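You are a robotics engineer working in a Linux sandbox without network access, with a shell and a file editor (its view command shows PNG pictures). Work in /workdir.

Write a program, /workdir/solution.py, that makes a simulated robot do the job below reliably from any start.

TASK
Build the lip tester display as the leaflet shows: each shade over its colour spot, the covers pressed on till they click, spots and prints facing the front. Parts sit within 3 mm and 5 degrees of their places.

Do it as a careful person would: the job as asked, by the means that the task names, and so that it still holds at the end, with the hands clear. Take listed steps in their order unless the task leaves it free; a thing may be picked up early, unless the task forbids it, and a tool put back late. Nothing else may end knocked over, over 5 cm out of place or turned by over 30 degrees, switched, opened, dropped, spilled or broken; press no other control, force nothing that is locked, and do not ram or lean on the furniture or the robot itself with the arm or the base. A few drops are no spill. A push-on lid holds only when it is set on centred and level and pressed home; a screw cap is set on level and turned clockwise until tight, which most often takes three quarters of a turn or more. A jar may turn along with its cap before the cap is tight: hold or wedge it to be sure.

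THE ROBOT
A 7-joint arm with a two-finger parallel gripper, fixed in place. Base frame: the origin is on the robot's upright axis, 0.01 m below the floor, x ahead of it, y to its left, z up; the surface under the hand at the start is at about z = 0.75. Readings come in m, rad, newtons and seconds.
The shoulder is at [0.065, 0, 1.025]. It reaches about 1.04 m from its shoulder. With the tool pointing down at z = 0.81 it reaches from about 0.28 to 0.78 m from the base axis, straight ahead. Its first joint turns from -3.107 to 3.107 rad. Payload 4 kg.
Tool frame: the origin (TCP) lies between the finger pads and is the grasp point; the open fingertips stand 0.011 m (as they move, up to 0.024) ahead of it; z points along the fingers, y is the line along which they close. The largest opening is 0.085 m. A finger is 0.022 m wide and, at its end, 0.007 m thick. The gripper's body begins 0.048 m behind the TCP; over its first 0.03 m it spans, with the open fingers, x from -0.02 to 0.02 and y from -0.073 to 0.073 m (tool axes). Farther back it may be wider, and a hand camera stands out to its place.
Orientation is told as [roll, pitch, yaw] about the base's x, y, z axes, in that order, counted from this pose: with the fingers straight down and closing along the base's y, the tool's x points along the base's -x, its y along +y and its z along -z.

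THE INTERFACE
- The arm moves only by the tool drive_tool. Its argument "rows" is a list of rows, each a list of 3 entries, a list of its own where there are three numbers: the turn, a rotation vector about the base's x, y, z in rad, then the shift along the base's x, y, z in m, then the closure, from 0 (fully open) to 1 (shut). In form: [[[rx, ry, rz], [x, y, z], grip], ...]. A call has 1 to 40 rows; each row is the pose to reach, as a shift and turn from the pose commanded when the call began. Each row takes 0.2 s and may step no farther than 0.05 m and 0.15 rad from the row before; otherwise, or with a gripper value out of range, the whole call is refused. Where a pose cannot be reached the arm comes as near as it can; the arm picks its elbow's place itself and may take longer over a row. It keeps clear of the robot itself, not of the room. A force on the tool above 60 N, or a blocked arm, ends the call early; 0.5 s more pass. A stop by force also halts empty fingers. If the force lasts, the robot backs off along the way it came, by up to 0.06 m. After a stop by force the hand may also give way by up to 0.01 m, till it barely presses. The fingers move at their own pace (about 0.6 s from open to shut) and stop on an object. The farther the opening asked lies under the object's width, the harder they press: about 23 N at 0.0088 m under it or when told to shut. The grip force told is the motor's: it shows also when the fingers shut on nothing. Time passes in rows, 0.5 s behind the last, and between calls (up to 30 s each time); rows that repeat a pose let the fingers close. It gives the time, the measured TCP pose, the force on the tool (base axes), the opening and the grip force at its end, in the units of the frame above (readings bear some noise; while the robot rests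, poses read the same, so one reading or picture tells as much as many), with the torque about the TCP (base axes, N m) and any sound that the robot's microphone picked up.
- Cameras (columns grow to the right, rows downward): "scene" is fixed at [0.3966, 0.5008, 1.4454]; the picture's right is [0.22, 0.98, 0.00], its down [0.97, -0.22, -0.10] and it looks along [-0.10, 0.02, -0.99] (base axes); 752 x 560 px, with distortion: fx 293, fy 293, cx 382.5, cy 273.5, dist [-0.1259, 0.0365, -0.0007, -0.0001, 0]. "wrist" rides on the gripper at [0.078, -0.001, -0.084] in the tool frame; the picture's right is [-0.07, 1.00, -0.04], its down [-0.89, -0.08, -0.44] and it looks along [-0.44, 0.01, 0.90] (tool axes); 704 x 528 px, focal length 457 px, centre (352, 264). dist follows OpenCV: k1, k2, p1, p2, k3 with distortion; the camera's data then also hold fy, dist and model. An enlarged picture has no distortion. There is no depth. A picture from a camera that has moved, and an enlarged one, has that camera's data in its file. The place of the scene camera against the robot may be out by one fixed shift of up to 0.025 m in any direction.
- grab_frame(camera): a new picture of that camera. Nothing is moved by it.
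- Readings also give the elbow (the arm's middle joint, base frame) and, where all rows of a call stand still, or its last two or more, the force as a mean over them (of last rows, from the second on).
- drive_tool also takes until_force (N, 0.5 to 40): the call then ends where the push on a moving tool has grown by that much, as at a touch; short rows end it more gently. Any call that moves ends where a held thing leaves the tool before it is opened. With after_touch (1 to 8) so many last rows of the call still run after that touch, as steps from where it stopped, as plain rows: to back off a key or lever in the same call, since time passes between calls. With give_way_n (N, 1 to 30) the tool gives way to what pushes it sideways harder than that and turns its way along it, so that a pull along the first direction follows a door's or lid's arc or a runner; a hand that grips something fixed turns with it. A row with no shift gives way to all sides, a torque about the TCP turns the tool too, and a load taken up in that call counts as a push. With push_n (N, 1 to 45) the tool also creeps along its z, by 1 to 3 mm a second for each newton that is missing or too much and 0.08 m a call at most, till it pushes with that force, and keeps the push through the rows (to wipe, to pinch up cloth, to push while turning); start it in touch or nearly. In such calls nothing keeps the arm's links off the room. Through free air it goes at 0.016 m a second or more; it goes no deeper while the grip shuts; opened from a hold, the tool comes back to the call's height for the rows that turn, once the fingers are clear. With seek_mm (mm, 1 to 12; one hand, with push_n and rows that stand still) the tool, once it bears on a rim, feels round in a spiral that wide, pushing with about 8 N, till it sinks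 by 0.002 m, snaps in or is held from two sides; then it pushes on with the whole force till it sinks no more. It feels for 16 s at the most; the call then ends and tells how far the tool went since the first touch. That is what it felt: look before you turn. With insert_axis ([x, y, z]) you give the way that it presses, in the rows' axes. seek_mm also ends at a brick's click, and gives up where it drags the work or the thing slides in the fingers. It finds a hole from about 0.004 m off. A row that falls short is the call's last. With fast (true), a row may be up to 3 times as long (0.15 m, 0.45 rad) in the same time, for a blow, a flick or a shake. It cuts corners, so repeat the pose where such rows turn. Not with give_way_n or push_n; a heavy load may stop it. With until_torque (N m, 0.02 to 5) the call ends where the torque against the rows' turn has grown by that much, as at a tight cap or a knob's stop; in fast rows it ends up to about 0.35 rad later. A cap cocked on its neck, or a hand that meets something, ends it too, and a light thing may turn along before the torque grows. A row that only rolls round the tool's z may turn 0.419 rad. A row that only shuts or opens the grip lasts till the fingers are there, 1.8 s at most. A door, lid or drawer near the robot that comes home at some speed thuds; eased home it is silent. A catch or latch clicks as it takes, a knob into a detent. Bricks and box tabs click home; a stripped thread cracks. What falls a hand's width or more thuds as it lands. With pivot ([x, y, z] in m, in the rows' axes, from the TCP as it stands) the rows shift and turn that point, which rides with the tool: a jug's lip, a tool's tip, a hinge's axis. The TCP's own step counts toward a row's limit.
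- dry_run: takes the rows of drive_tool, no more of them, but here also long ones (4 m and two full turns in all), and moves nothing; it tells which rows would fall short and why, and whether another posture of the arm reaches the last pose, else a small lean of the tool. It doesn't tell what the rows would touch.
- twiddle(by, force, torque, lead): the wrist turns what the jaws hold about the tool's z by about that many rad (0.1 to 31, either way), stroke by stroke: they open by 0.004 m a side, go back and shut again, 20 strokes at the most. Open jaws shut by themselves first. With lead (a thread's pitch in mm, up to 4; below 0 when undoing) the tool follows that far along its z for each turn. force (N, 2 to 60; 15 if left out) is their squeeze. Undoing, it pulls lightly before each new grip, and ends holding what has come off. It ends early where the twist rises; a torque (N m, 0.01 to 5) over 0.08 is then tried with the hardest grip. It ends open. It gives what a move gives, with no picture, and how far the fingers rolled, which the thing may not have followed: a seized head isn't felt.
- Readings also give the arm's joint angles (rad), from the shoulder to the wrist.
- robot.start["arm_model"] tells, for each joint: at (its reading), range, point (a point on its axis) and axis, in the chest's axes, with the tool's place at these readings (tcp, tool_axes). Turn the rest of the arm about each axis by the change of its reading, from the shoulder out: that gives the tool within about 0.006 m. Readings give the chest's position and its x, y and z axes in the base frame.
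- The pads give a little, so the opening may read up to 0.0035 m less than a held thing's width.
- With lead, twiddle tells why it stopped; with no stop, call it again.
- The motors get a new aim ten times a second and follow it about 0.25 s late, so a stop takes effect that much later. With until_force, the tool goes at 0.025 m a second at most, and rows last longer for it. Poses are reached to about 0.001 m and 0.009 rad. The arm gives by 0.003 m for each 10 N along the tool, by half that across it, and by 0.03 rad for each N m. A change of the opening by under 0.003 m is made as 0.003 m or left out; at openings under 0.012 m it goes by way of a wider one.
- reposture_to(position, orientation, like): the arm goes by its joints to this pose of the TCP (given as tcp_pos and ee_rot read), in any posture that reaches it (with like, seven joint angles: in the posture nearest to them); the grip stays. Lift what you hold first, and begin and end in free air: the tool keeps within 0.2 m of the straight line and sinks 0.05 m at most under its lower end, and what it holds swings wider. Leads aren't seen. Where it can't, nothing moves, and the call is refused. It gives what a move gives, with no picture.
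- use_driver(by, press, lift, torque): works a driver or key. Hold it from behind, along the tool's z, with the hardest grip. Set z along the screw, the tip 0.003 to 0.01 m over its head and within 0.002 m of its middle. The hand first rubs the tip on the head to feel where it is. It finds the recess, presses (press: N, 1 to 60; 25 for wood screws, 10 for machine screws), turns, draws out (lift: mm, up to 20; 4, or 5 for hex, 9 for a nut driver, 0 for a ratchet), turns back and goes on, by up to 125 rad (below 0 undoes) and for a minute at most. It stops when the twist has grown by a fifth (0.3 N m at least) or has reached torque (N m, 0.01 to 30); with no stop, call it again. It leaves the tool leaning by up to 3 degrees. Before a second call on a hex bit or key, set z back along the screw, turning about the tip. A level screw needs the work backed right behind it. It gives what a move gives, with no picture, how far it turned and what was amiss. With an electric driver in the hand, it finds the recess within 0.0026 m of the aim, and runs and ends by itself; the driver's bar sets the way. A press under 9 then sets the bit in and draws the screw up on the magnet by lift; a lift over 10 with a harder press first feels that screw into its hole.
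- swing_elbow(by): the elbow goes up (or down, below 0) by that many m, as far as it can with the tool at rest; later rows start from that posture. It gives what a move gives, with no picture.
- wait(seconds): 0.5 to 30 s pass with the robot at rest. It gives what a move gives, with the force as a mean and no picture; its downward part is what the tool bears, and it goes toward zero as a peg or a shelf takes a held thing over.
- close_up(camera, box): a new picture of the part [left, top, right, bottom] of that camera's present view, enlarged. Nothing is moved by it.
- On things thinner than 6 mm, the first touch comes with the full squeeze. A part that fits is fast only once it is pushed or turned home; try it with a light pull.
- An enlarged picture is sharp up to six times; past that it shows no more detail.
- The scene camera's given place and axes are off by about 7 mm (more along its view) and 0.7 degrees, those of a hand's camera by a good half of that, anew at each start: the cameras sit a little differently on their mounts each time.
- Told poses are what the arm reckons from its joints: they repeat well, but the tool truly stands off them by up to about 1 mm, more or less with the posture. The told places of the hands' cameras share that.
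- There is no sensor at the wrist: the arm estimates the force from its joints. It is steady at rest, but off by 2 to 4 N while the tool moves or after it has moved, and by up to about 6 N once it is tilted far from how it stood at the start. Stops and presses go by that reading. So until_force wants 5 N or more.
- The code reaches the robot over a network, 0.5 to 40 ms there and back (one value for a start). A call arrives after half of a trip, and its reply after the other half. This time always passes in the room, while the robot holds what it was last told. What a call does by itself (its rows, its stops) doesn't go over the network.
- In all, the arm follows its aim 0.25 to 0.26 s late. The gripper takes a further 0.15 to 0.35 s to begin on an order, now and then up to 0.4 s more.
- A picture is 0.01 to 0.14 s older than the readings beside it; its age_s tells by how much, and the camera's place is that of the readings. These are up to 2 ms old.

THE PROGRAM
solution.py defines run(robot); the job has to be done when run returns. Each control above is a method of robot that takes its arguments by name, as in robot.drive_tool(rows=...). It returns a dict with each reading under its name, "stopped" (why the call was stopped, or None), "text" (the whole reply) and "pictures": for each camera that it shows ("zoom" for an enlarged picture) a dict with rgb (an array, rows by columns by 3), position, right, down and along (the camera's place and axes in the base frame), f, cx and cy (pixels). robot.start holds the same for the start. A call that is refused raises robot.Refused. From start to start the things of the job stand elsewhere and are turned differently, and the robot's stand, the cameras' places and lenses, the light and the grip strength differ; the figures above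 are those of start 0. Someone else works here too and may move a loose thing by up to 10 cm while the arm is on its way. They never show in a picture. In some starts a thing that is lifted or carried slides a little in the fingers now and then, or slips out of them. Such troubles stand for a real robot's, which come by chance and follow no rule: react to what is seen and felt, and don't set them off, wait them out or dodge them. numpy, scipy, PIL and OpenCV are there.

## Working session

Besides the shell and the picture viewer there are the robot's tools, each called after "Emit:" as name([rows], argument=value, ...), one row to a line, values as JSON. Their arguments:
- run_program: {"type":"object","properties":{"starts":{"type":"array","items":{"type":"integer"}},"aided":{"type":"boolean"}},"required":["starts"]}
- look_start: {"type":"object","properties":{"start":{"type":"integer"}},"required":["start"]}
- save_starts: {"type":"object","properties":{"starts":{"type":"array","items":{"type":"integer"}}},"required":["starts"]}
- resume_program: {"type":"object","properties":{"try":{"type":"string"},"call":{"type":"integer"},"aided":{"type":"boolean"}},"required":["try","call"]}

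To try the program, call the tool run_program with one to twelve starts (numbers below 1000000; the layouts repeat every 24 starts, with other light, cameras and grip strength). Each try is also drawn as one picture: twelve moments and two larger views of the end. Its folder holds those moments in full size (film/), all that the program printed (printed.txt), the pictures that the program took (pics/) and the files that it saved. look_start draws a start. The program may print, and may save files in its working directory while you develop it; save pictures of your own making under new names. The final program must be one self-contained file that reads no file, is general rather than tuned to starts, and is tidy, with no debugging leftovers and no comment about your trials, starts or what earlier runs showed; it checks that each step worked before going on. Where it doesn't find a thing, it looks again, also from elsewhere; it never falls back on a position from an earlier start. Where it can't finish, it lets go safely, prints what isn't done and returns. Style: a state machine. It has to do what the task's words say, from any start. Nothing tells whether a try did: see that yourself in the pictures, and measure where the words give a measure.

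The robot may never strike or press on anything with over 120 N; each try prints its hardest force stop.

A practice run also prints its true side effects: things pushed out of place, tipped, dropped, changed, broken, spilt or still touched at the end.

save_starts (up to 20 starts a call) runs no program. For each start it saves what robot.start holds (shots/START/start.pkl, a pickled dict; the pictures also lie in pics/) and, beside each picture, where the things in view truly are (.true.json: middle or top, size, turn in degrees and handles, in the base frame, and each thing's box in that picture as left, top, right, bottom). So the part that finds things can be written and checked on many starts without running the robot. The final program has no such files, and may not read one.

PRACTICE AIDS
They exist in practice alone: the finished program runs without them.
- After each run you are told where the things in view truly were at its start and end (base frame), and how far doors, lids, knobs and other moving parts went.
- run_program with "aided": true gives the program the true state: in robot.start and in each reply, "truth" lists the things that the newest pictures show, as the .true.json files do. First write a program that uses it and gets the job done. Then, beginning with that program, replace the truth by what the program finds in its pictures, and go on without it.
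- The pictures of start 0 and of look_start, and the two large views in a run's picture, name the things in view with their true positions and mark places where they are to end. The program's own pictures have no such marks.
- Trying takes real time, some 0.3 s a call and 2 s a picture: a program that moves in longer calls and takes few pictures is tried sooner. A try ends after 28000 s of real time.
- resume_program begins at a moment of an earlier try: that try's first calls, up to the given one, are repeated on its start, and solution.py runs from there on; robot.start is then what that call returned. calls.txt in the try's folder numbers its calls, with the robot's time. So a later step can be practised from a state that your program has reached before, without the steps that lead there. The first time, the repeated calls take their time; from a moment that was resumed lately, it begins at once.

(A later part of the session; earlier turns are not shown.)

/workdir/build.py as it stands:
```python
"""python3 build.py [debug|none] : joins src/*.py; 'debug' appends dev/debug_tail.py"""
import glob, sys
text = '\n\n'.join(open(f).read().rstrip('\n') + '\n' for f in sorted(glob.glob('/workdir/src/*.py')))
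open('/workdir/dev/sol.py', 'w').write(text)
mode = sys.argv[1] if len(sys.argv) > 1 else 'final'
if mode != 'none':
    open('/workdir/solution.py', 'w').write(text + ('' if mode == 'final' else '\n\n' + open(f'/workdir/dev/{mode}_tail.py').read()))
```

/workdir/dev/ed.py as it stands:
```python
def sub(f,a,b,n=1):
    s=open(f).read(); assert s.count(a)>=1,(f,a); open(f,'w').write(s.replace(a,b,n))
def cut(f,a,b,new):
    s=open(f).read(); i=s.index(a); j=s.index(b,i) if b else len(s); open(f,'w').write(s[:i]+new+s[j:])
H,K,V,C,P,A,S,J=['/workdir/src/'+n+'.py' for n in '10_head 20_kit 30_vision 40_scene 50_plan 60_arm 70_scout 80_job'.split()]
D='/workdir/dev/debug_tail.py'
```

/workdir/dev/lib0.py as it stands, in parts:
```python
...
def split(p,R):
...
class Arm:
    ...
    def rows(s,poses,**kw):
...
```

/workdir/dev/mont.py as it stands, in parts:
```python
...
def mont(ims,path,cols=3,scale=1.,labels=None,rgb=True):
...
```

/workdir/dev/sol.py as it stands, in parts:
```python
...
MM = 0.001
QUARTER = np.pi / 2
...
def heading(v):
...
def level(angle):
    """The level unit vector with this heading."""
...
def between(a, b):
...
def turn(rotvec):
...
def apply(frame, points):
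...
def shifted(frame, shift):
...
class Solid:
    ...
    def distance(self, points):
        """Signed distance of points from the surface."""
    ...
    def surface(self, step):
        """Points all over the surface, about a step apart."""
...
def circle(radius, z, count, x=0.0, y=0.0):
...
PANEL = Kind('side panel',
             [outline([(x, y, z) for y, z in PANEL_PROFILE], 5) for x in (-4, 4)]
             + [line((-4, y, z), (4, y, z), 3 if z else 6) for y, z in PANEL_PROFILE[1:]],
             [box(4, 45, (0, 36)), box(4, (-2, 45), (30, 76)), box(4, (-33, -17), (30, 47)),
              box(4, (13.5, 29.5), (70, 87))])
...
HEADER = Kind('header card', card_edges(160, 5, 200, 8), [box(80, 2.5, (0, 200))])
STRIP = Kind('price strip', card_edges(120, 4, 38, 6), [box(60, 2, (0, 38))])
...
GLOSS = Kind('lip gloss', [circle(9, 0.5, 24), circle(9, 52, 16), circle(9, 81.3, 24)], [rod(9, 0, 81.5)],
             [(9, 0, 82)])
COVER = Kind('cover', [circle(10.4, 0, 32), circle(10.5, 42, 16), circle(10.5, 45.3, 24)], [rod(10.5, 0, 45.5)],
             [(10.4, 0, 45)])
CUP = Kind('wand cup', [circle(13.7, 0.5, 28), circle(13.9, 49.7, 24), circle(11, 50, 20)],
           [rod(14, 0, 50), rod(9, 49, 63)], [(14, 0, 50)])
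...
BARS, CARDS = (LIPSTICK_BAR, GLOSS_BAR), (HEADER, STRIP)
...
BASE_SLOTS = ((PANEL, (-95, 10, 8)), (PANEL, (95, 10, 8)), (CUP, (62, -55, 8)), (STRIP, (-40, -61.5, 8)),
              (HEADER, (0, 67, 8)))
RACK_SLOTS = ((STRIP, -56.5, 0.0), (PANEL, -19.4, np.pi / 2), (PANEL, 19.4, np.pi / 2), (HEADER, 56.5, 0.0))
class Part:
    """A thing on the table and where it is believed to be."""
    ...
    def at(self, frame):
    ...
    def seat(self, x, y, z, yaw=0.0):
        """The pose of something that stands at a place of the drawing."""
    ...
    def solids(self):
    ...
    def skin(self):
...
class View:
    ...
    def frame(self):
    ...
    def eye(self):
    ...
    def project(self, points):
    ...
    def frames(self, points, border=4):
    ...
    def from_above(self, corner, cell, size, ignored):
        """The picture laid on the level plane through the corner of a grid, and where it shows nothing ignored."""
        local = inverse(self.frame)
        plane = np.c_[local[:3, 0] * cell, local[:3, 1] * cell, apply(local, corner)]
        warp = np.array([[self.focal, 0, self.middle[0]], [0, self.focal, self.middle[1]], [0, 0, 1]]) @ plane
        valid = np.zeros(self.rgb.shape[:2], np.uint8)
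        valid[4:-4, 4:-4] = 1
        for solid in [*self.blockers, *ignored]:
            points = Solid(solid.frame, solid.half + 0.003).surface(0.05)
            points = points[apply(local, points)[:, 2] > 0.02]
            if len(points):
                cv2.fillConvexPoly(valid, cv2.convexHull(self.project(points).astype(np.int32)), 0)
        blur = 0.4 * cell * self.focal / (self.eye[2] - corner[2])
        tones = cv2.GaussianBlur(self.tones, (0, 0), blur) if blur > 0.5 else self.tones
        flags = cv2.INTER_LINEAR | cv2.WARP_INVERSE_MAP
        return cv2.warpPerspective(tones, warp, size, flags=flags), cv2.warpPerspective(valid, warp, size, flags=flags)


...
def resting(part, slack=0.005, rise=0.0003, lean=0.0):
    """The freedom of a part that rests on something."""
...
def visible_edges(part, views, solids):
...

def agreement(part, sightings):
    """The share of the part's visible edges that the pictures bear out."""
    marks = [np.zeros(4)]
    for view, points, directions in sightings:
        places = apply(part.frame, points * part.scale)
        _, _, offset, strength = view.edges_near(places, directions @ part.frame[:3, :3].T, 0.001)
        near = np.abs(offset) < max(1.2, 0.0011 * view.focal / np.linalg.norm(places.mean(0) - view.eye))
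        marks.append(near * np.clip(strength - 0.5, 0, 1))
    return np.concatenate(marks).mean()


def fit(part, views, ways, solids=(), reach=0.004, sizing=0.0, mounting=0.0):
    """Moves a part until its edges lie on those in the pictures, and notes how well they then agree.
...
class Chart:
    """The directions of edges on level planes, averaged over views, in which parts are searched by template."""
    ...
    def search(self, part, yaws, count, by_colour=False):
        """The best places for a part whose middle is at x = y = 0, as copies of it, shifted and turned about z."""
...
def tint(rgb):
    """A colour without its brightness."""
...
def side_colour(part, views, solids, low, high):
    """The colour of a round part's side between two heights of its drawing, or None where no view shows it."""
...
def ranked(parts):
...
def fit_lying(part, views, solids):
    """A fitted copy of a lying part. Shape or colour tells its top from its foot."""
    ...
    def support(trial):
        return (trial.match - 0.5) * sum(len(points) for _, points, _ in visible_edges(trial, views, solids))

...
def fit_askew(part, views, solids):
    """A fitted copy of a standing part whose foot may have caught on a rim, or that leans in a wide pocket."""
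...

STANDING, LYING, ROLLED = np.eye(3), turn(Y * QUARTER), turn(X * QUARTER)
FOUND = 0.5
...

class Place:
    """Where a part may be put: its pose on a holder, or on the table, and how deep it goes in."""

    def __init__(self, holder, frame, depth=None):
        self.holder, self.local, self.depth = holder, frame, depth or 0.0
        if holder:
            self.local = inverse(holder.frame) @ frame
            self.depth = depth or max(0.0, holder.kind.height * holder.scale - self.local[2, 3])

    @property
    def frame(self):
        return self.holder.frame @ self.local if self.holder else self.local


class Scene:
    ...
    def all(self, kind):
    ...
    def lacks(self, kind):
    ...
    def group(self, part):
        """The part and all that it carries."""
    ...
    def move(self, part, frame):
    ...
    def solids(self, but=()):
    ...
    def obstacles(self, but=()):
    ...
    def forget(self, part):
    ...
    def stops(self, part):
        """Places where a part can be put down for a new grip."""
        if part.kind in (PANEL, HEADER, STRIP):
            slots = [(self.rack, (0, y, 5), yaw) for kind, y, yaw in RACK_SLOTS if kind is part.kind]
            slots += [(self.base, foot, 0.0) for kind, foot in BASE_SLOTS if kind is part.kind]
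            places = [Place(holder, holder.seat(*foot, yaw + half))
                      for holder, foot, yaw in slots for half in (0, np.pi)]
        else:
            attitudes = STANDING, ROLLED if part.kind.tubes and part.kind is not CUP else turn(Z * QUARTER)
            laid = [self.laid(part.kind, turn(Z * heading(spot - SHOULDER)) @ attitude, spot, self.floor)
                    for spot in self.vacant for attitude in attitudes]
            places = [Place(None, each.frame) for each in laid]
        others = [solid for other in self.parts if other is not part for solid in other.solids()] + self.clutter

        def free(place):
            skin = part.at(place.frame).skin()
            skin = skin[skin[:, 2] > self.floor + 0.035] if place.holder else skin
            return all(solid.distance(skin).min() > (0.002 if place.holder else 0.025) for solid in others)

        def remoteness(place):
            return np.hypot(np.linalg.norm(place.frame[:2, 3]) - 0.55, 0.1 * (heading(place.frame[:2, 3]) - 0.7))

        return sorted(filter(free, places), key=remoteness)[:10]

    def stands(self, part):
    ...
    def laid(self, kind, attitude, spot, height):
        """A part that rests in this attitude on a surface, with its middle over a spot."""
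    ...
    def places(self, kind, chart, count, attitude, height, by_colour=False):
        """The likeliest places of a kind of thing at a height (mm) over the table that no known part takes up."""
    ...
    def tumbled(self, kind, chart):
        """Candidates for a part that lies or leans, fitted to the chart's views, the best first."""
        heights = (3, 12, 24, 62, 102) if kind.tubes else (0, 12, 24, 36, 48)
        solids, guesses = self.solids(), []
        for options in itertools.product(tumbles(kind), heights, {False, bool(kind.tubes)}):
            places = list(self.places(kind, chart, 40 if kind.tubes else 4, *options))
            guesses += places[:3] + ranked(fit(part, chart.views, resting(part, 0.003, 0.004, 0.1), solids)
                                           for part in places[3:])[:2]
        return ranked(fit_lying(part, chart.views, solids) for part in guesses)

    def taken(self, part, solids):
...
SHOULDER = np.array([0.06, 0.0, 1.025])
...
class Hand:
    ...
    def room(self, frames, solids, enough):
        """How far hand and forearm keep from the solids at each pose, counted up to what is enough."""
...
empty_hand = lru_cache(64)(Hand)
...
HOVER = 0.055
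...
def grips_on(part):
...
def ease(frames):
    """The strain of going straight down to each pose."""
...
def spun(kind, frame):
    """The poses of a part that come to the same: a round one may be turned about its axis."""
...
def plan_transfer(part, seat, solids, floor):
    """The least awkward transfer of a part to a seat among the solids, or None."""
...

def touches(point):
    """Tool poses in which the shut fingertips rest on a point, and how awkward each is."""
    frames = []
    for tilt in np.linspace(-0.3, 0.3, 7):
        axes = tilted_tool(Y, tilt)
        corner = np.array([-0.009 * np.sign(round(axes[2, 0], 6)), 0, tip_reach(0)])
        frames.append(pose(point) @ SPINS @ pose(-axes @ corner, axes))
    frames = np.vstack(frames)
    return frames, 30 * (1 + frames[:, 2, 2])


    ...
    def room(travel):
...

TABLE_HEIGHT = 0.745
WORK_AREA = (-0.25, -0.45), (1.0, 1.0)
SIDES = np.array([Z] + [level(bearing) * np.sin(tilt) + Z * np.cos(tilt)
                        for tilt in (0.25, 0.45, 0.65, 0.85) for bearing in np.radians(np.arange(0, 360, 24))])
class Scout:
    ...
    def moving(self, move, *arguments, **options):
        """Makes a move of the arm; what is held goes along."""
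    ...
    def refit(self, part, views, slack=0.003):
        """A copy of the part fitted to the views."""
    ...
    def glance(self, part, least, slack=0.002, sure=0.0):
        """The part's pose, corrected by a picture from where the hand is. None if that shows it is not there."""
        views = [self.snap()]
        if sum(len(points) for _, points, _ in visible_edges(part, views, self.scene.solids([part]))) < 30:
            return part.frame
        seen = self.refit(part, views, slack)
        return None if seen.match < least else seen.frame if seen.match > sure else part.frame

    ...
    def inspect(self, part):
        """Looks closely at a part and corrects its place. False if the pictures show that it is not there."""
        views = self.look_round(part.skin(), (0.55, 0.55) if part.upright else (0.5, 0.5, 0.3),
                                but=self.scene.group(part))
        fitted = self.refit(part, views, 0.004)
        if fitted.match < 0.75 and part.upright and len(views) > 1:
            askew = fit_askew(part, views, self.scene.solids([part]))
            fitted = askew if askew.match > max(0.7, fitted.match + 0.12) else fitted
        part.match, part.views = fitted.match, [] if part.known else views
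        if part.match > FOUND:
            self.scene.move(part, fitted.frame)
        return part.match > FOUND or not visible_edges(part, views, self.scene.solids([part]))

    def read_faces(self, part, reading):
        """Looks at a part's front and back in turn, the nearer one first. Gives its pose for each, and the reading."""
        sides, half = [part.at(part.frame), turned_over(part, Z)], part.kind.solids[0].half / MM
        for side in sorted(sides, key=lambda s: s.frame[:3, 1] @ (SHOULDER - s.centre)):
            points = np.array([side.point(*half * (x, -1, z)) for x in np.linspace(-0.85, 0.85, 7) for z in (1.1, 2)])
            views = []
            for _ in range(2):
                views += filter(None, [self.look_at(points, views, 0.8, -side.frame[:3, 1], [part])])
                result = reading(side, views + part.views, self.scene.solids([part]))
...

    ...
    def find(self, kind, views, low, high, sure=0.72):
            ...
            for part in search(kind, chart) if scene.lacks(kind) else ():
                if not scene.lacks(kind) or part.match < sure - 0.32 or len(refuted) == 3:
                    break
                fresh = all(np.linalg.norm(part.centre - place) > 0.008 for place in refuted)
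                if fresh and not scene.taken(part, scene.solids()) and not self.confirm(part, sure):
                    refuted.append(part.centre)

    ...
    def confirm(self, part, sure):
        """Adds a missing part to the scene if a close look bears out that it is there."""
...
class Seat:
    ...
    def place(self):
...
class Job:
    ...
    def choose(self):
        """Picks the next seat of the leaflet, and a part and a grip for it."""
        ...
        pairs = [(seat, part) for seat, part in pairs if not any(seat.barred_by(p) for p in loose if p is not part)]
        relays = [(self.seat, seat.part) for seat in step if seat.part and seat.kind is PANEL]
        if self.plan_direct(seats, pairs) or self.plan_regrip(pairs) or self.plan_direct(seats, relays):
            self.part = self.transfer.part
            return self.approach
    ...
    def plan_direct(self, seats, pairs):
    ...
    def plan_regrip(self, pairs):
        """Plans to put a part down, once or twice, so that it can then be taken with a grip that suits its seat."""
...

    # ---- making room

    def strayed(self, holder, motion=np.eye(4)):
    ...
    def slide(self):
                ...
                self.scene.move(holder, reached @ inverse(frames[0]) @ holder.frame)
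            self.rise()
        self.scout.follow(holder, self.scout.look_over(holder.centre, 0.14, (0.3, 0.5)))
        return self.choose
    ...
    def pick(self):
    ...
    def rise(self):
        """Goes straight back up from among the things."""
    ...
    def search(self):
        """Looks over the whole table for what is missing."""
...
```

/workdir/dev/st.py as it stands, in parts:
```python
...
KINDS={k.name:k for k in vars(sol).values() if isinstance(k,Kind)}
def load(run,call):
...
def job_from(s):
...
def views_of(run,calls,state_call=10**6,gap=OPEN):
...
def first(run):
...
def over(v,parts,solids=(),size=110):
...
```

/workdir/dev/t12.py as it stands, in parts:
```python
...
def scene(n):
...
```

View /tmp/p.png

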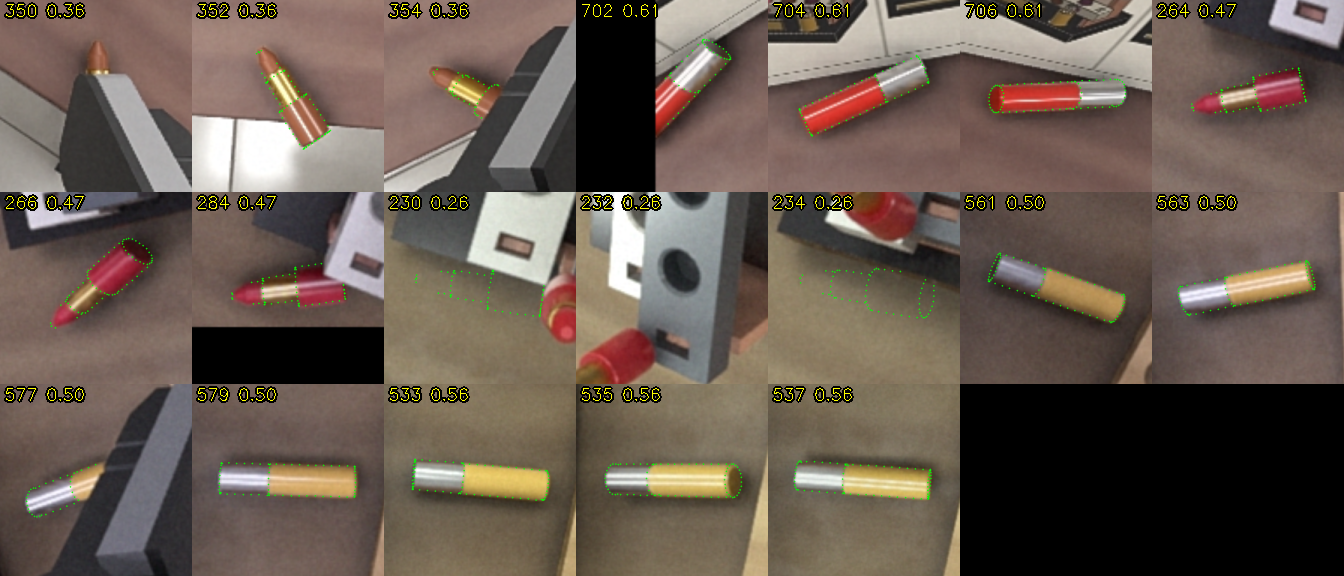

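```bash
cd /workdir/dev && export OMP_NUM_THREADS=1 && cat > lost.py <<'E'
"""recorded cases of lying lipsticks and glosses with their true places"""
from st import *
import re,os
def cases():
    out=[]
    for d in sorted(glob.glob('/workdir/runs/0[34]*')):
        if not os.path.exists(d+'/states.pkl') or not any('calib' in l for l in open(d+'/log.txt')): continue
        L=list(open(d+'/log.txt')); run=d.split('/')[-1]
        for i,l in enumerate(L):
            m=re.search(r'TROUBLE \w+ the (lipstick|lip gloss) slipped',l)
            if not m: continue
            k=m.group(1); lo=next(x for x in L[i:] if 'look_over' in x); at=re.findall(r"' ?%s', \[([^\]]*)\]"%k,lo)
            if not at: continue
            c=[int(x) for x in at[-1].split(',')]; n=int(lo[:4]); p=np.array(re.search(r'\[([^\]]*)\]',L[i-1]).group(1).split(),float)*MM
            out.append((run,int(l[:4]),k,c,int(l[:4])+1,n,(p-.3,p+.3)))
            nxt=next((x for x in L[i:] if 'CHOOSE' in x or re.search(r'follow display base  1\d',x)),'')
            if 'follow' in nxt: out.append((run,int(l[:4]),k,c,int(nxt[:4])-21,int(nxt[:4]),WORK_AREA))
    return out
def setup(case):
    run,state,k,c,a,b,area=case; c=np.array(c)*MM
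    S=pickle.load(open(f'/workdir/runs/{run}/states.pkl','rb')); sc=job_from(S[min(x for x in S if x>state)]).scene
    for p in sc.all(KINDS[k]):
        if np.linalg.norm(p.centre-c)<.02: sc.forget(p)
    return sc,KINDS[k],c,views_of(run,range(a,b+1)),area
if __name__=='__main__':
    res=[]
    for case in cases()[int(sys.argv[1])::2]:
        sc,kind,c,V,area=setup(case); ch=Chart(V,*area,.002,sc.leaflets); so=sc.solids(); rows=[]
        for h,col in itertools.product((3,12,24,62,102),(False,True)):
            P=list(sc.places(kind,ch,40,LYING,h,col))
            for i,p in enumerate(P): p.score,p.rank=p.match,i
            for p in P[:3]+ranked(fit(p,V,resting(p,.003,.004,.1),so) for p in P[3:])[:2]:
                q=fit_lying(p,V,so); rows.append((q.frame,q.match,p.score,p.rank,h,col,np.linalg.norm(q.centre-c)))
        res.append((case,rows))
    pickle.dump(res,open(f'/tmp/lost{sys.argv[1]}.pkl','wb'))
E
(python3 lost.py 0 & python3 lost.py 1; wait); ls -la /tmp/lost*
```

```text
-rw-r--r-- 1 agent agent 163486 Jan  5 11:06 /tmp/lost0.pkl
-rw-r--r-- 1 agent agent 163709 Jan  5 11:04 /tmp/lost1.pkl
```

```bash
cd /workdir/dev && export OMP_NUM_THREADS=1 && cat > t39.py <<'E'
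from lost import *
R=pickle.load(open('/tmp/lost0.pkl','rb'))+pickle.load(open('/tmp/lost1.pkl','rb')); out=[]
for case,rows in R:
    sc,kind,c,V,area=setup(case); so=sc.solids(); ob=sc.obstacles(); F=[]
    cols=[p.colour for p in first(case[0]).scene.all(kind) if p.colour is not None]
    for f,m,score,rank,h,col,err in rows:
        q=Part(kind,f,sc.scale); E=visible_edges(q,V,so); sk=q.skin()
        colr=side_colour(q,V,so,*((10,49) if kind is GLOSS else (6,24)))
        F.append((m,score,rank,h,col,err,len(E),sum(len(e[1]) for e in E),min(s.distance(sk).min() for s in so+ob[-1:]),
            1 if colr is None else min(np.linalg.norm(tint(colr)-tint(x)) for x in cols),sc.taken(q,so),*q.centre))
    out.append((case,len(V),np.array(F,float)))
pickle.dump(out,open('/tmp/lostF.pkl','wb'))
E
python3 t39.py; cat > t40.py <<'E'
import pickle,numpy as np
D=pickle.load(open('/tmp/lostF.pkl','rb'))
def rank(F,key,keep):
    seen=[]
    for i in np.argsort(-key):
        if F[i,10] or not keep[i] or any(np.linalg.norm(F[i,11:]-s)<.008 for s in seen): continue
        if F[i,5]<.008: return len(seen)
        seen.append(F[i,11:])
    return '-'
for case,n,F in sorted(D,key=lambda d:d[0][:2]):
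    m,score,rk,h,col,err,nv,ne,sup,cd,taken=F.T[:11]; t=np.nonzero(err<.008)[0]; T=t[m[t].argmax()] if len(t) else None; A=m>-1
    print(case[0][-12:],case[1],case[2][-3:],n,'-' if T is None else 'm%.2f nv%d ne%d sup%.0f cd%.2f'%(m[T],nv[T],ne[T],sup[T]*1e3,cd[T]),'|',
      rank(F,m,A),rank(F,m,sup<.008),rank(F,m*ne/(ne+60),sup<.008),rank(F,m*ne/(ne+60)-cd,sup<.008),rank(F,(m-.25)*ne**.5,sup<.008))
E
python3 t40.py
```

```text
031_start58 293 ick 3 m0.63 nv3 ne224 sup-0 cd0.04 | 0 0 0 0 0
031_start58 358 ick 3 m0.68 nv3 ne223 sup-0 cd0.05 | 0 0 0 0 0
032_start73 401 oss 3 m0.65 nv3 ne238 sup-0 cd0.06 | 3 0 0 0 0
032_start74 335 oss 3 m0.65 nv3 ne230 sup-1 cd0.08 | 0 0 0 0 0
032_start75 214 ick 3 m0.53 nv3 ne81 sup-0 cd1.00 | 0 0 1 0 1
032_start75 363 oss 11 m0.69 nv4 ne252 sup-1 cd0.07 | 0 0 0 0 0
032_start75 363 oss 3 m0.74 nv3 ne234 sup1 cd0.08 | 0 0 0 0 0
032_start78 314 oss 3 m0.66 nv3 ne214 sup0 cd0.08 | 0 0 0 0 0
032_start83 299 oss 3 - | - - - - -
032_start83 299 oss 11 - | - - - - -
039_start109 329 ick 3 m0.63 nv3 ne219 sup-1 cd0.02 | 0 0 0 0 0
039_start110 318 ick 11 - | - - - - -
039_start110 318 ick 3 m0.58 nv3 ne194 sup0 cd0.08 | 3 1 0 0 0
039_start112 284 ick 3 m0.55 nv3 ne221 sup-1 cd0.04 | 1 1 0 0 0
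039_start112 418 oss 3 m0.60 nv3 ne184 sup0 cd0.07 | 1 1 0 0 0
039_start115 303 ick 3 m0.58 nv3 ne222 sup-0 cd0.05 | 1 1 0 0 0
043_start113 531 oss 3 m0.57 nv3 ne243 sup1 cd0.06 | 3 2 0 0 0
043_start113 531 oss 11 m0.51 nv5 ne310 sup1 cd0.06 | 7 5 0 0 0
043_start113 683 oss 3 m0.70 nv3 ne157 sup0 cd0.05 | 1 1 0 0 0
043_start49 263 ick 3 m0.55 nv3 ne227 sup0 cd0.02 | 0 0 0 0 0
043_start49 348 ick 3 m0.67 nv3 ne222 sup-0 cd0.05 | 0 0 0 0 0
043_start57 323 ick 3 m0.59 nv3 ne200 sup-1 cd0.04 | 0 0 0 0 0
043_start57 397 ick 3 m0.69 nv3 ne210 sup0 cd0.05 | 0 0 0 0 0
043_start67 276 ick 11 m0.38 nv2 ne122 sup4 cd0.06 | 4 3 1 1 2
043_start67 276 ick 3 - | - - - - -
043_start67 639 oss 11 - | - - - - -
043_start67 639 oss 3 - | - - - - -
043_start69 268 ick 3 m0.51 nv3 ne225 sup1 cd0.06 | 2 2 0 0 0
043_start69 391 oss 3 m0.67 nv3 ne233 sup-0 cd0.05 | 2 2 0 0 0
043_start69 426 oss 3 m0.62 nv3 ne223 sup1 cd0.06 | 2 2 0 0 0
```

```bash
cd /workdir/dev && export OMP_NUM_THREADS=1 && cat >> t40.py <<'E'
print([rank(F,F[:,0]*F[:,7]/(F[:,7]+60),F[:,0]>-1) for _,_,F in sorted(D,key=lambda d:d[0][:2])])
E
python3 t40.py | tail -1; cat > /tmp/a.py <<'E'
from lost import *
from mont import mont
ims=[]
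for case in cases():
    if case[:2] in (('043_start67',639),('032_start83',299)) and case[5]-case[4]>15:
        sc,kind,c,V,area=setup(case); print([round(float(s.distance(c)),3) for s in sc.clutter],[s.round for s in sc.clutter])
        for v in [v for v in V if v.frames(c,60)][:2]:
            im=v.rgb.copy(); cv2.circle(im,tuple(int(x) for x in v.project(c)),25,(0,255,0),1)
            for s in sc.leaflets:
                p=s.surface(.05); p=p[apply(inverse(v.frame),p)[:,2]>.02]; cv2.polylines(im,[cv2.convexHull(v.project(p).astype(np.int32))],True,(255,0,0),2)
            ims.append(im)
mont(ims,'/tmp/p.png',4,.5)
E
PYTHONPATH=$PYTHONPATH:. python3 /tmp/a.py
```

```text
[0, 0, 0, 0, 1, 0, 0, 0, '-', '-', 0, '-', 0, 0, 0, 0, 0, 0, 0, 0, 0, 0, 0, 2, '-', '-', '-', 0, 0, 0]
[0.202, 0.599] [False, True]
[0.574, 0.015, 0.668] [False, False, True]
```

View /tmp/p.png

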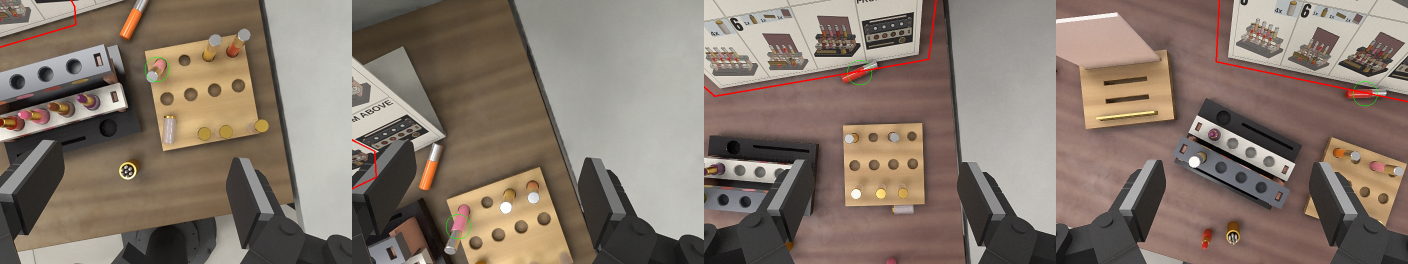

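```bash
cd /workdir/dev && export OMP_NUM_THREADS=1 && cat > /tmp/e.py <<'E'
from ed import *
sub(V,"points = points[apply(local, points)[:, 2] > 0.02]","points = points[np.minimum(apply(local, points), points - corner)[:, 2] > 0.02]")
sub(C,"""        return ranked(fit_lying(part, chart.views, solids) for part in guesses)
""","""
        def evidence(part):
            count = edge_count(part, chart.views, solids)
            return part.match * count / (count + 60)

        return sorted((fit_lying(part, chart.views, solids) for part in guesses), key=evidence, reverse=True)
""")
sub(V,"def agreement(part, sightings):","""def edge_count(part, views, solids):
    return sum(len(points) for _, points, _ in visible_edges(part, views, solids))


def agreement(part, sightings):""")
sub(C,"sum(len(points) for _, points, _ in visible_edges(trial, views, solids))","edge_count(trial, views, solids)")
sub(S,"sum(len(points) for _, points, _ in visible_edges(part, views, self.scene.solids([part])))","edge_count(part, views, self.scene.solids([part]))")
sub(S,"""                if not scene.lacks(kind) or part.match < sure - 0.32 or len(refuted) == 3:
                    break
                fresh = all(np.linalg.norm(part.centre - place) > 0.008 for place in refuted)
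                if fresh and not scene.taken(part, scene.solids()) and not self.confirm(part, sure):
""","""                if not scene.lacks(kind) or len(refuted) == 3:
                    break
                likely = part.match > sure - 0.34 and all(np.linalg.norm(part.centre - p) > 0.008 for p in refuted)
                if likely and not scene.taken(part, scene.solids()) and not self.confirm(part, sure):
""")
E
PYTHONPATH=$PYTHONPATH:. python3 /tmp/e.py && python3 ../build.py none; for r in 113:788 69:598 54:163; do awk -v a=${r#*:} '$1>a' ../runs/043_start${r%:*}/log.txt | grep "inspect \(cover\|side\).* 0\.[6-9]. d\|TROUBLE\|CHOOSE" | head -4 | sed 's/  */ /g' | cut -c1-130; done
```

```text
 946 1716 refit inspect cover lying 3 0.92 d [ 0.5 -0.2 0.2] -
 946 1716 CHOOSE cover (0, 0, 28) cost 1.0 width 20 tilt 10 [ 2.5 0. 54.9] lean 0
 961 1743 CHOOSE cover (0, 0, 28) cost 1.2 width 20 tilt 64 [21.7 0. 43.1] lean 0
1089 1969 refit inspect cover lying 3 0.97 d [-0.2 0.4 -0.1] -
 608 1059 CHOOSE cover (0, 0, 28) cost 0.6 width 21 tilt 5 [ 1.2 0. 49.2] lean 0
 633 1097 CHOOSE cover (0, 0, 28) cost 0.5 width 21 tilt 5 [ 1.2 0. 49.2] lean 0
 756 1294 CHOOSE wand cup (62, -55, 8) cost 0.1 width 28 tilt 0 [ 0. 0. 51.9] lean 0
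 781 1344 CHOOSE price strip (-40, -61.5, 8) cost 0.7 width 4 tilt 0 [-20.1 0. 48.3] lean 7
 179 316 refit inspect side panel lying 3 0.87 d [ 0. 0.1 -0.4] err[ 0.5 -0.2 0.6] yaw -76.4 tilt 90
 183 322 CHOOSE side panel (95, 10, 8) cost 1.4 width 47 tilt 24 [-4.7 21.6 76.4] lean 0
 199 348 CHOOSE side panel (-95, 10, 8) cost 0.1 width 47 tilt 0 [ 0. 21.6 73.8] lean 0
 214 374 CHOOSE side panel (95, 10, 8) cost 0.1 width 47 tilt 0 [ 0. 21.6 73.8] lean 0
```

```bash
cd /workdir/dev && export OMP_NUM_THREADS=1 && cat > /tmp/a.py <<'E'
from st import *
from mont import mont
ims=[]
for run,call,kind,rng in (('043_start113',1000,COVER,range(1083,1090)),('043_start69',660,COVER,range(599,609)),('043_start54',183,PANEL,range(164,180))):
    j=load(run,call); sc=j.scene
    p=[p for p in sc.all(kind) if p not in [s.part for s in j.seats]][-1]; print(run,p.centre,p.axis,apply(inverse(sc.base.frame),p.centre))
    so=sc.obstacles([p]); names=[q.kind.name for q in sc.parts if q is not p for s in q.solids()]+['clutter']*len(sc.clutter)+['table']
    best=[]
    for g in grips_on(p):
        picks=spun(p.kind,p.frame)@g.frame; h=empty_hand(g.width+.006); e=ease(picks); ok=np.isfinite(e)
        if ok.any() and h.room(picks[:1],p.solids(),.003)[0]>.001:
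            r=h.room(picks[ok],so,.01); k=r.argmax(); f=picks[ok][k]
            rr=[h.room(f[None],[s],.01)[0] for s in so]
            best.append((float(round(r[k],4)),names[int(np.argmin(rr))],round(np.degrees(between(g.frame[:3,2],-Z))),f[:3,2].round(2).tolist(),float(e[ok][k].round(2))))
    for b in sorted(best,reverse=True)[:3]: print('  ',b)
    V=[v for v in views_of(run,rng) if v.frames(p.centre,20)]
    ims+=[over(v,[p],sc.solids([p]),500) for v in (V[0],V[-1])]
mont(ims,'/tmp/p.png',6,.7)
E
PYTHONPATH=$PYTHONPATH:. python3 /tmp/a.py
```

```text
043_start113 [0.293 0.514 0.767] [ 0.995 -0.095 -0.03 ] [0.032 0.024 0.033]
   (-0.0017, 'display base', 32, [-0.85, 0.14, -0.5], 1.74)
   (-0.0035, 'gloss bar', 40, [-0.77, 0.14, -0.62], 0.54)
   (-0.0035, 'gloss bar', 40, [-0.77, 0.14, -0.62], 0.17)
043_start69 [0.359 0.581 0.779] [0.119 0.05  0.992] [ 0.073 -0.003  0.038]
   (-0.005, 'lip gloss', 40, [0.47, -0.35, -0.81], 0.54)
   (-0.005, 'lip gloss', 40, [0.47, -0.35, -0.81], 0.52)
   (-0.005, 'lip gloss', 10, [0.05, -0.09, -0.99], 0.09)
043_start54 [0.674 0.298 0.754] [-0.849 -0.528 -0.   ] [-0.177  0.041  0.004]
   (0.0034, 'lipstick', 90, [-0.0, 0.0, -1.0], 0.01)
   (0.0031, 'lipstick', 90, [-0.0, 0.0, -1.0], 0.01)
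   (0.0023, 'table', 75, [0.22, 0.14, -0.97], 0.01)
```

View /tmp/p.png

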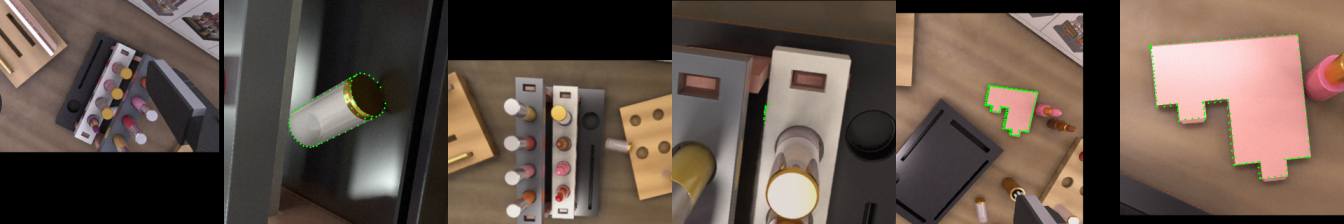

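```bash
cd /workdir/dev && export OMP_NUM_THREADS=1 && cat > /tmp/e.py <<'E'
from ed import *
cut(S,"        fitted = self.refit(part, views, 0.004)\n","    def read_faces",'''        fitted, solids = self.refit(part, views, 0.004), self.scene.solids([part])
        if fitted.match < 0.75 and part.upright and len(views) > 1:
            askew = fit_askew(part, views, solids)
            fitted = askew if askew.match > max(0.7, fitted.match + 0.12) else fitted
        hidden = edge_count(fitted, views, solids) < FEW_EDGES
        part.match, part.views = 0.0 if hidden else fitted.match, [] if part.known else views
        if part.match > FOUND:
            self.scene.move(part, fitted.frame)
        return part.match > FOUND or hidden

''')
sub(S,"self.scene.solids([part])) < 30:","self.scene.solids([part])) < FEW_EDGES:")
sub(S,"TABLE_HEIGHT = 0.745\n","TABLE_HEIGHT = 0.745\nFEW_EDGES = 30\n")
cut(C,"        if part.kind in (PANEL, HEADER, STRIP):\n            slots","        others = [solid for other",'''        feet = [(self.rack, (0, y, 5), yaw) for kind, y, yaw in RACK_SLOTS if kind is part.kind]
        feet += [(self.base, foot, 0.0) for kind, foot in BASE_SLOTS if kind is part.kind and not kind.tubes]
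        slots = [Place(holder, holder.seat(*foot, yaw + half)) for holder, foot, yaw in feet for half in (0, np.pi)]
        spots = [Place(None, self.laid(part.kind, turn(Z * heading(spot - SHOULDER)) @ rest, spot, self.floor).frame)
                 for spot in self.vacant for rest in rests(part)]
''')
sub(C,"        return sorted(filter(free, places), key=remoteness)[:10]\n","        return [place for places in (slots, spots) for place in sorted(filter(free, places), key=remoteness)[:10]]\n")
sub(C,"class Place:",'''def rests(part):
    """The attitudes, with x away from the arm, in which a part may be put on the table for a new grip."""
    if part.kind is PANEL and not part.upright:
        return [CROSSWISE @ LYING, CROSSWISE @ LYING.T]
    if part.kind in (PANEL, *CARDS):
        return []
    return [STANDING, CROSSWISE if part.kind in (CUP, *BARS) else ROLLED]


class Place:''')
sub(C,"STANDING, LYING, ROLLED = np.eye(3), turn(Y * QUARTER), turn(X * QUARTER)","STANDING, LYING, ROLLED, CROSSWISE = np.eye(3), turn(Y * QUARTER), turn(X * QUARTER), turn(Z * QUARTER)")
sub(J,"""        relays = [(self.seat, seat.part) for seat in step if seat.part and seat.kind is PANEL]
        if self.plan_direct(seats, pairs) or self.plan_regrip(pairs) or self.plan_direct(seats, relays):
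""","""        if self.plan_direct(seats, pairs) or self.plan_regrip(pairs) or kind is PANEL and self.plan_swap(step, loose[0]):
""")
sub(J,"    # ---- making room\n",'''    def plan_swap(self, step, part):
        """Plans to move a seated part on to the free seat, if the loose one can then get to the seat that it leaves."""
        scene = self.scene
        pairs = [(self.seat, seat.part) for seat in step
                 if seat.part and plan_transfer(part, seat.place.frame, scene.obstacles([part, seat.part]), scene.floor)]
        return self.plan_direct([self.seat], pairs)

    # ---- making room
''')
# draw out from under
sub(P,"def touches(point):",'''def way_out(part, grip, solids):
    """The shortest level shift after which a held part rises clear of the solids."""
    hand, skin = empty_hand(grip.width), part.skin() + Z * 0.003
    column = np.vstack([skin + Z * rise for rise in np.arange(0.006, HOVER, 0.006)])

    def clear(shift):
        steps = np.linspace(0.25, 1, 4)[:, None] * shift
        points = np.vstack([column + shift, *(skin + step for step in steps)])
        frames = np.array([shifted(part.frame @ grip.frame, step + Z * 0.003) for step in steps])
        return min(solid.distance(points).min() for solid in solids) > 0 and hand.room(frames, solids, 0.003).min() > 0

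    shifts = [0 * Z] + [level(angle) * length for length in (0.01, 0.02, 0.03, 0.04) for angle in np.arange(24) * np.pi / 12]
    return next((shift for shift in shifts if clear(shift) and clear(0.7 * shift)), shifts[0])


def touches(point):''')
sub(J,"""        self.rise()
        wary = self.origin.holder and""","""        if not part.upright:
            self.scout.moving(arm.shift, way_out(part, grip, self.scene.obstacles([part])) + Z * 0.004, 0.003)
        self.rise()
        wary = self.origin.holder and""")
E
PYTHONPATH=$PYTHONPATH:. python3 /tmp/e.py && python3 ../build.py none; cat > /tmp/a.py <<'E'
from st import *
j=load('043_start57',455); j.jostled=False; j.scout=None; print(j.choose().__name__); t=j.transfer; p=t.part; p.frame=t.pick@inverse(t.grip.frame); t0=time.time(); print(way_out(p,t.grip,j.scene.obstacles([p])),p.axis,time.time()-t0)
j=load('043_start54',199); j.jostled=False; j.scout=None
for i in range(3):
    t0=time.time(); print(j.choose().__name__, j.parking, j.place.frame[:3,2:].T.ravel(), j.transfer.cost, np.degrees(between(j.transfer.grip.frame[:3,2],-Z)),time.time()-t0)
    if not j.parking: break
    j.part.frame=j.place.frame
E
PYTHONPATH=$PYTHONPATH:. python3 /tmp/a.py; grep -B3 -A3 "base was not found" ../runs/043_start57/log.txt | cut -c1-150
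```

```text
approach
[-0.   -0.01  0.  ] [-0.143  0.99  -0.005] 0.20748257637023926
  44   64 TROUBLE survey the display base was not found -> survey tcp [ 146.2  669.  1054.1] gap 85.1
  87  126 base 0.91 scale 0.987 err[ 0.2  0.8 -0.6] yaw -0.2 tilt 0
 101  166 calib 0.92 scale 0.986 0 err[ 0.   0.4 -0.7] yaw -0.2 tilt 0 [ 5.2 -0.6  6.9] [-3.1 -1.4 -7.8] clutter BBo
 105  171   refit inspect panel rack  2 0.95 d [-0.1 -0.1  0.2] -Traceback (most recent call last):
  File "/tmp/a.py", line 5, in <module>
    t0=time.time(); print(j.choose().__name__, j.parking, j.place.frame[:3,2:].T.ravel(), j.transfer.cost, np.degrees(between(j.transfer.grip.frame[:3,2],-Z)),time.time()-t0)
                                                          ^^^^^^^
AttributeError: 'Job' object has no attribute 'place'
```

```bash
cd /workdir && ls && ls src dev && wc -l src/* && cat build.py && ls runs | tail -20
```

```text
build.py
dev
pics
resume.py
runs
shots
solution.py
src
start0
dev:
__pycache__
a.py
big.pkl
cases.py
col.py
data.py
debug_tail.py
drop.py
drops.py
e1.py
e2.py
e3.py
e9.py
ed.py
exp0.py
lib0.py
lost.py
lyc.py
mkdrop.sh
mont.py
mt18.npy
pics.py
sol.py
st.py
stats.py
sum.py
sw.py
t1.py
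t10.py
t11.py
t12.py
t13.py
t14.py
t15.py
t16.py
t17.py
t18.py
t19.py
t2.py
t20.py
t21.py
t22.py
t23.py
t3.py
t30.py
t31.py
t32.py
t33.py
t34.py
t35.py
t36.py
t37.py
t38.py
t39.py
t4.py
t40.py
t5.py
t6.py
t7.py
t8.py
t9.py
vis0.py
x1_tail.py

src:
10_head.py
20_kit.py
30_vision.py
40_scene.py
50_plan.py
60_arm.py
70_scout.py
80_job.py
   150 src/10_head.py
   186 src/20_kit.py
   271 src/30_vision.py
   401 src/40_scene.py
   387 src/50_plan.py
    65 src/60_arm.py
   356 src/70_scout.py
   528 src/80_job.py
  2344 total
"""python3 build.py [debug|none] : joins src/*.py; 'debug' appends dev/debug_tail.py"""
import glob, sys
text = '\n\n'.join(open(f).read().rstrip('\n') + '\n' for f in sorted(glob.glob('/workdir/src/*.py')))
open('/workdir/dev/sol.py', 'w').write(text)
mode = sys.argv[1] if len(sys.argv) > 1 else 'final'
if mode != 'none':
    open('/workdir/solution.py', 'w').write(text + ('' if mode == 'final' else '\n\n' + open(f'/workdir/dev/{mode}_tail.py').read()))
039_start110
039_start112
039_start113
039_start115
039_start117
039_start97
040_start121
040_start125
040_start126
040_start130
040_start131
040_start136
041_start109
042_start109
043_start113
043_start49
043_start54
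043_start57
043_start67
043_start69
```

```bash
cd /workdir && grep -n "^    def \|^def \|^class " src/80_job.py
```

```text
8:class Seat:
11:    def __init__(self, kind, below, foot, depth=0, spot=None):
16:    def filled(self):
21:    def place(self):
25:    def holds(self, part):
30:    def barred_by(self, part):
34:def leaflet(base):
46:class Job:
49:    def __init__(self, robot):
57:    def seats(self):
60:    def run(self):
73:    def after(self, trouble, state):
86:    def survey(self):
108:    def choose(self):
151:    def examine(self):
160:    def matches(self, seats, loose):
176:    def transfer_of(self, part, start, goal):
180:    def plan_direct(self, seats, pairs):
189:    def plan_regrip(self, pairs):
204:    def plan_swap(self, step, part):
213:    def strayed(self, holder, motion=np.eye(4)):
218:    def plan_nearer(self, holder, handles, demands, steps, penalty):
228:    def plan_rack_pull(self):
236:    def plan_base_pull(self, penalty):
244:    def slide(self):
262:    def drag(self):
277:    def tidy(self):
294:    def approach(self):
308:    def pick(self):
331:    def put_back(self):
338:    def carry(self):
349:    def align(self):
366:    def insert(self):
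386:    def release(self):
399:    def straighten(self):
413:    def press(self):
439:    def check(self):
452:    def rise(self):
460:    def recover(self):
472:    def review(self):
486:    def resight(self):
495:    def search(self):
512:    def finish(self):
527:def run(robot):
```

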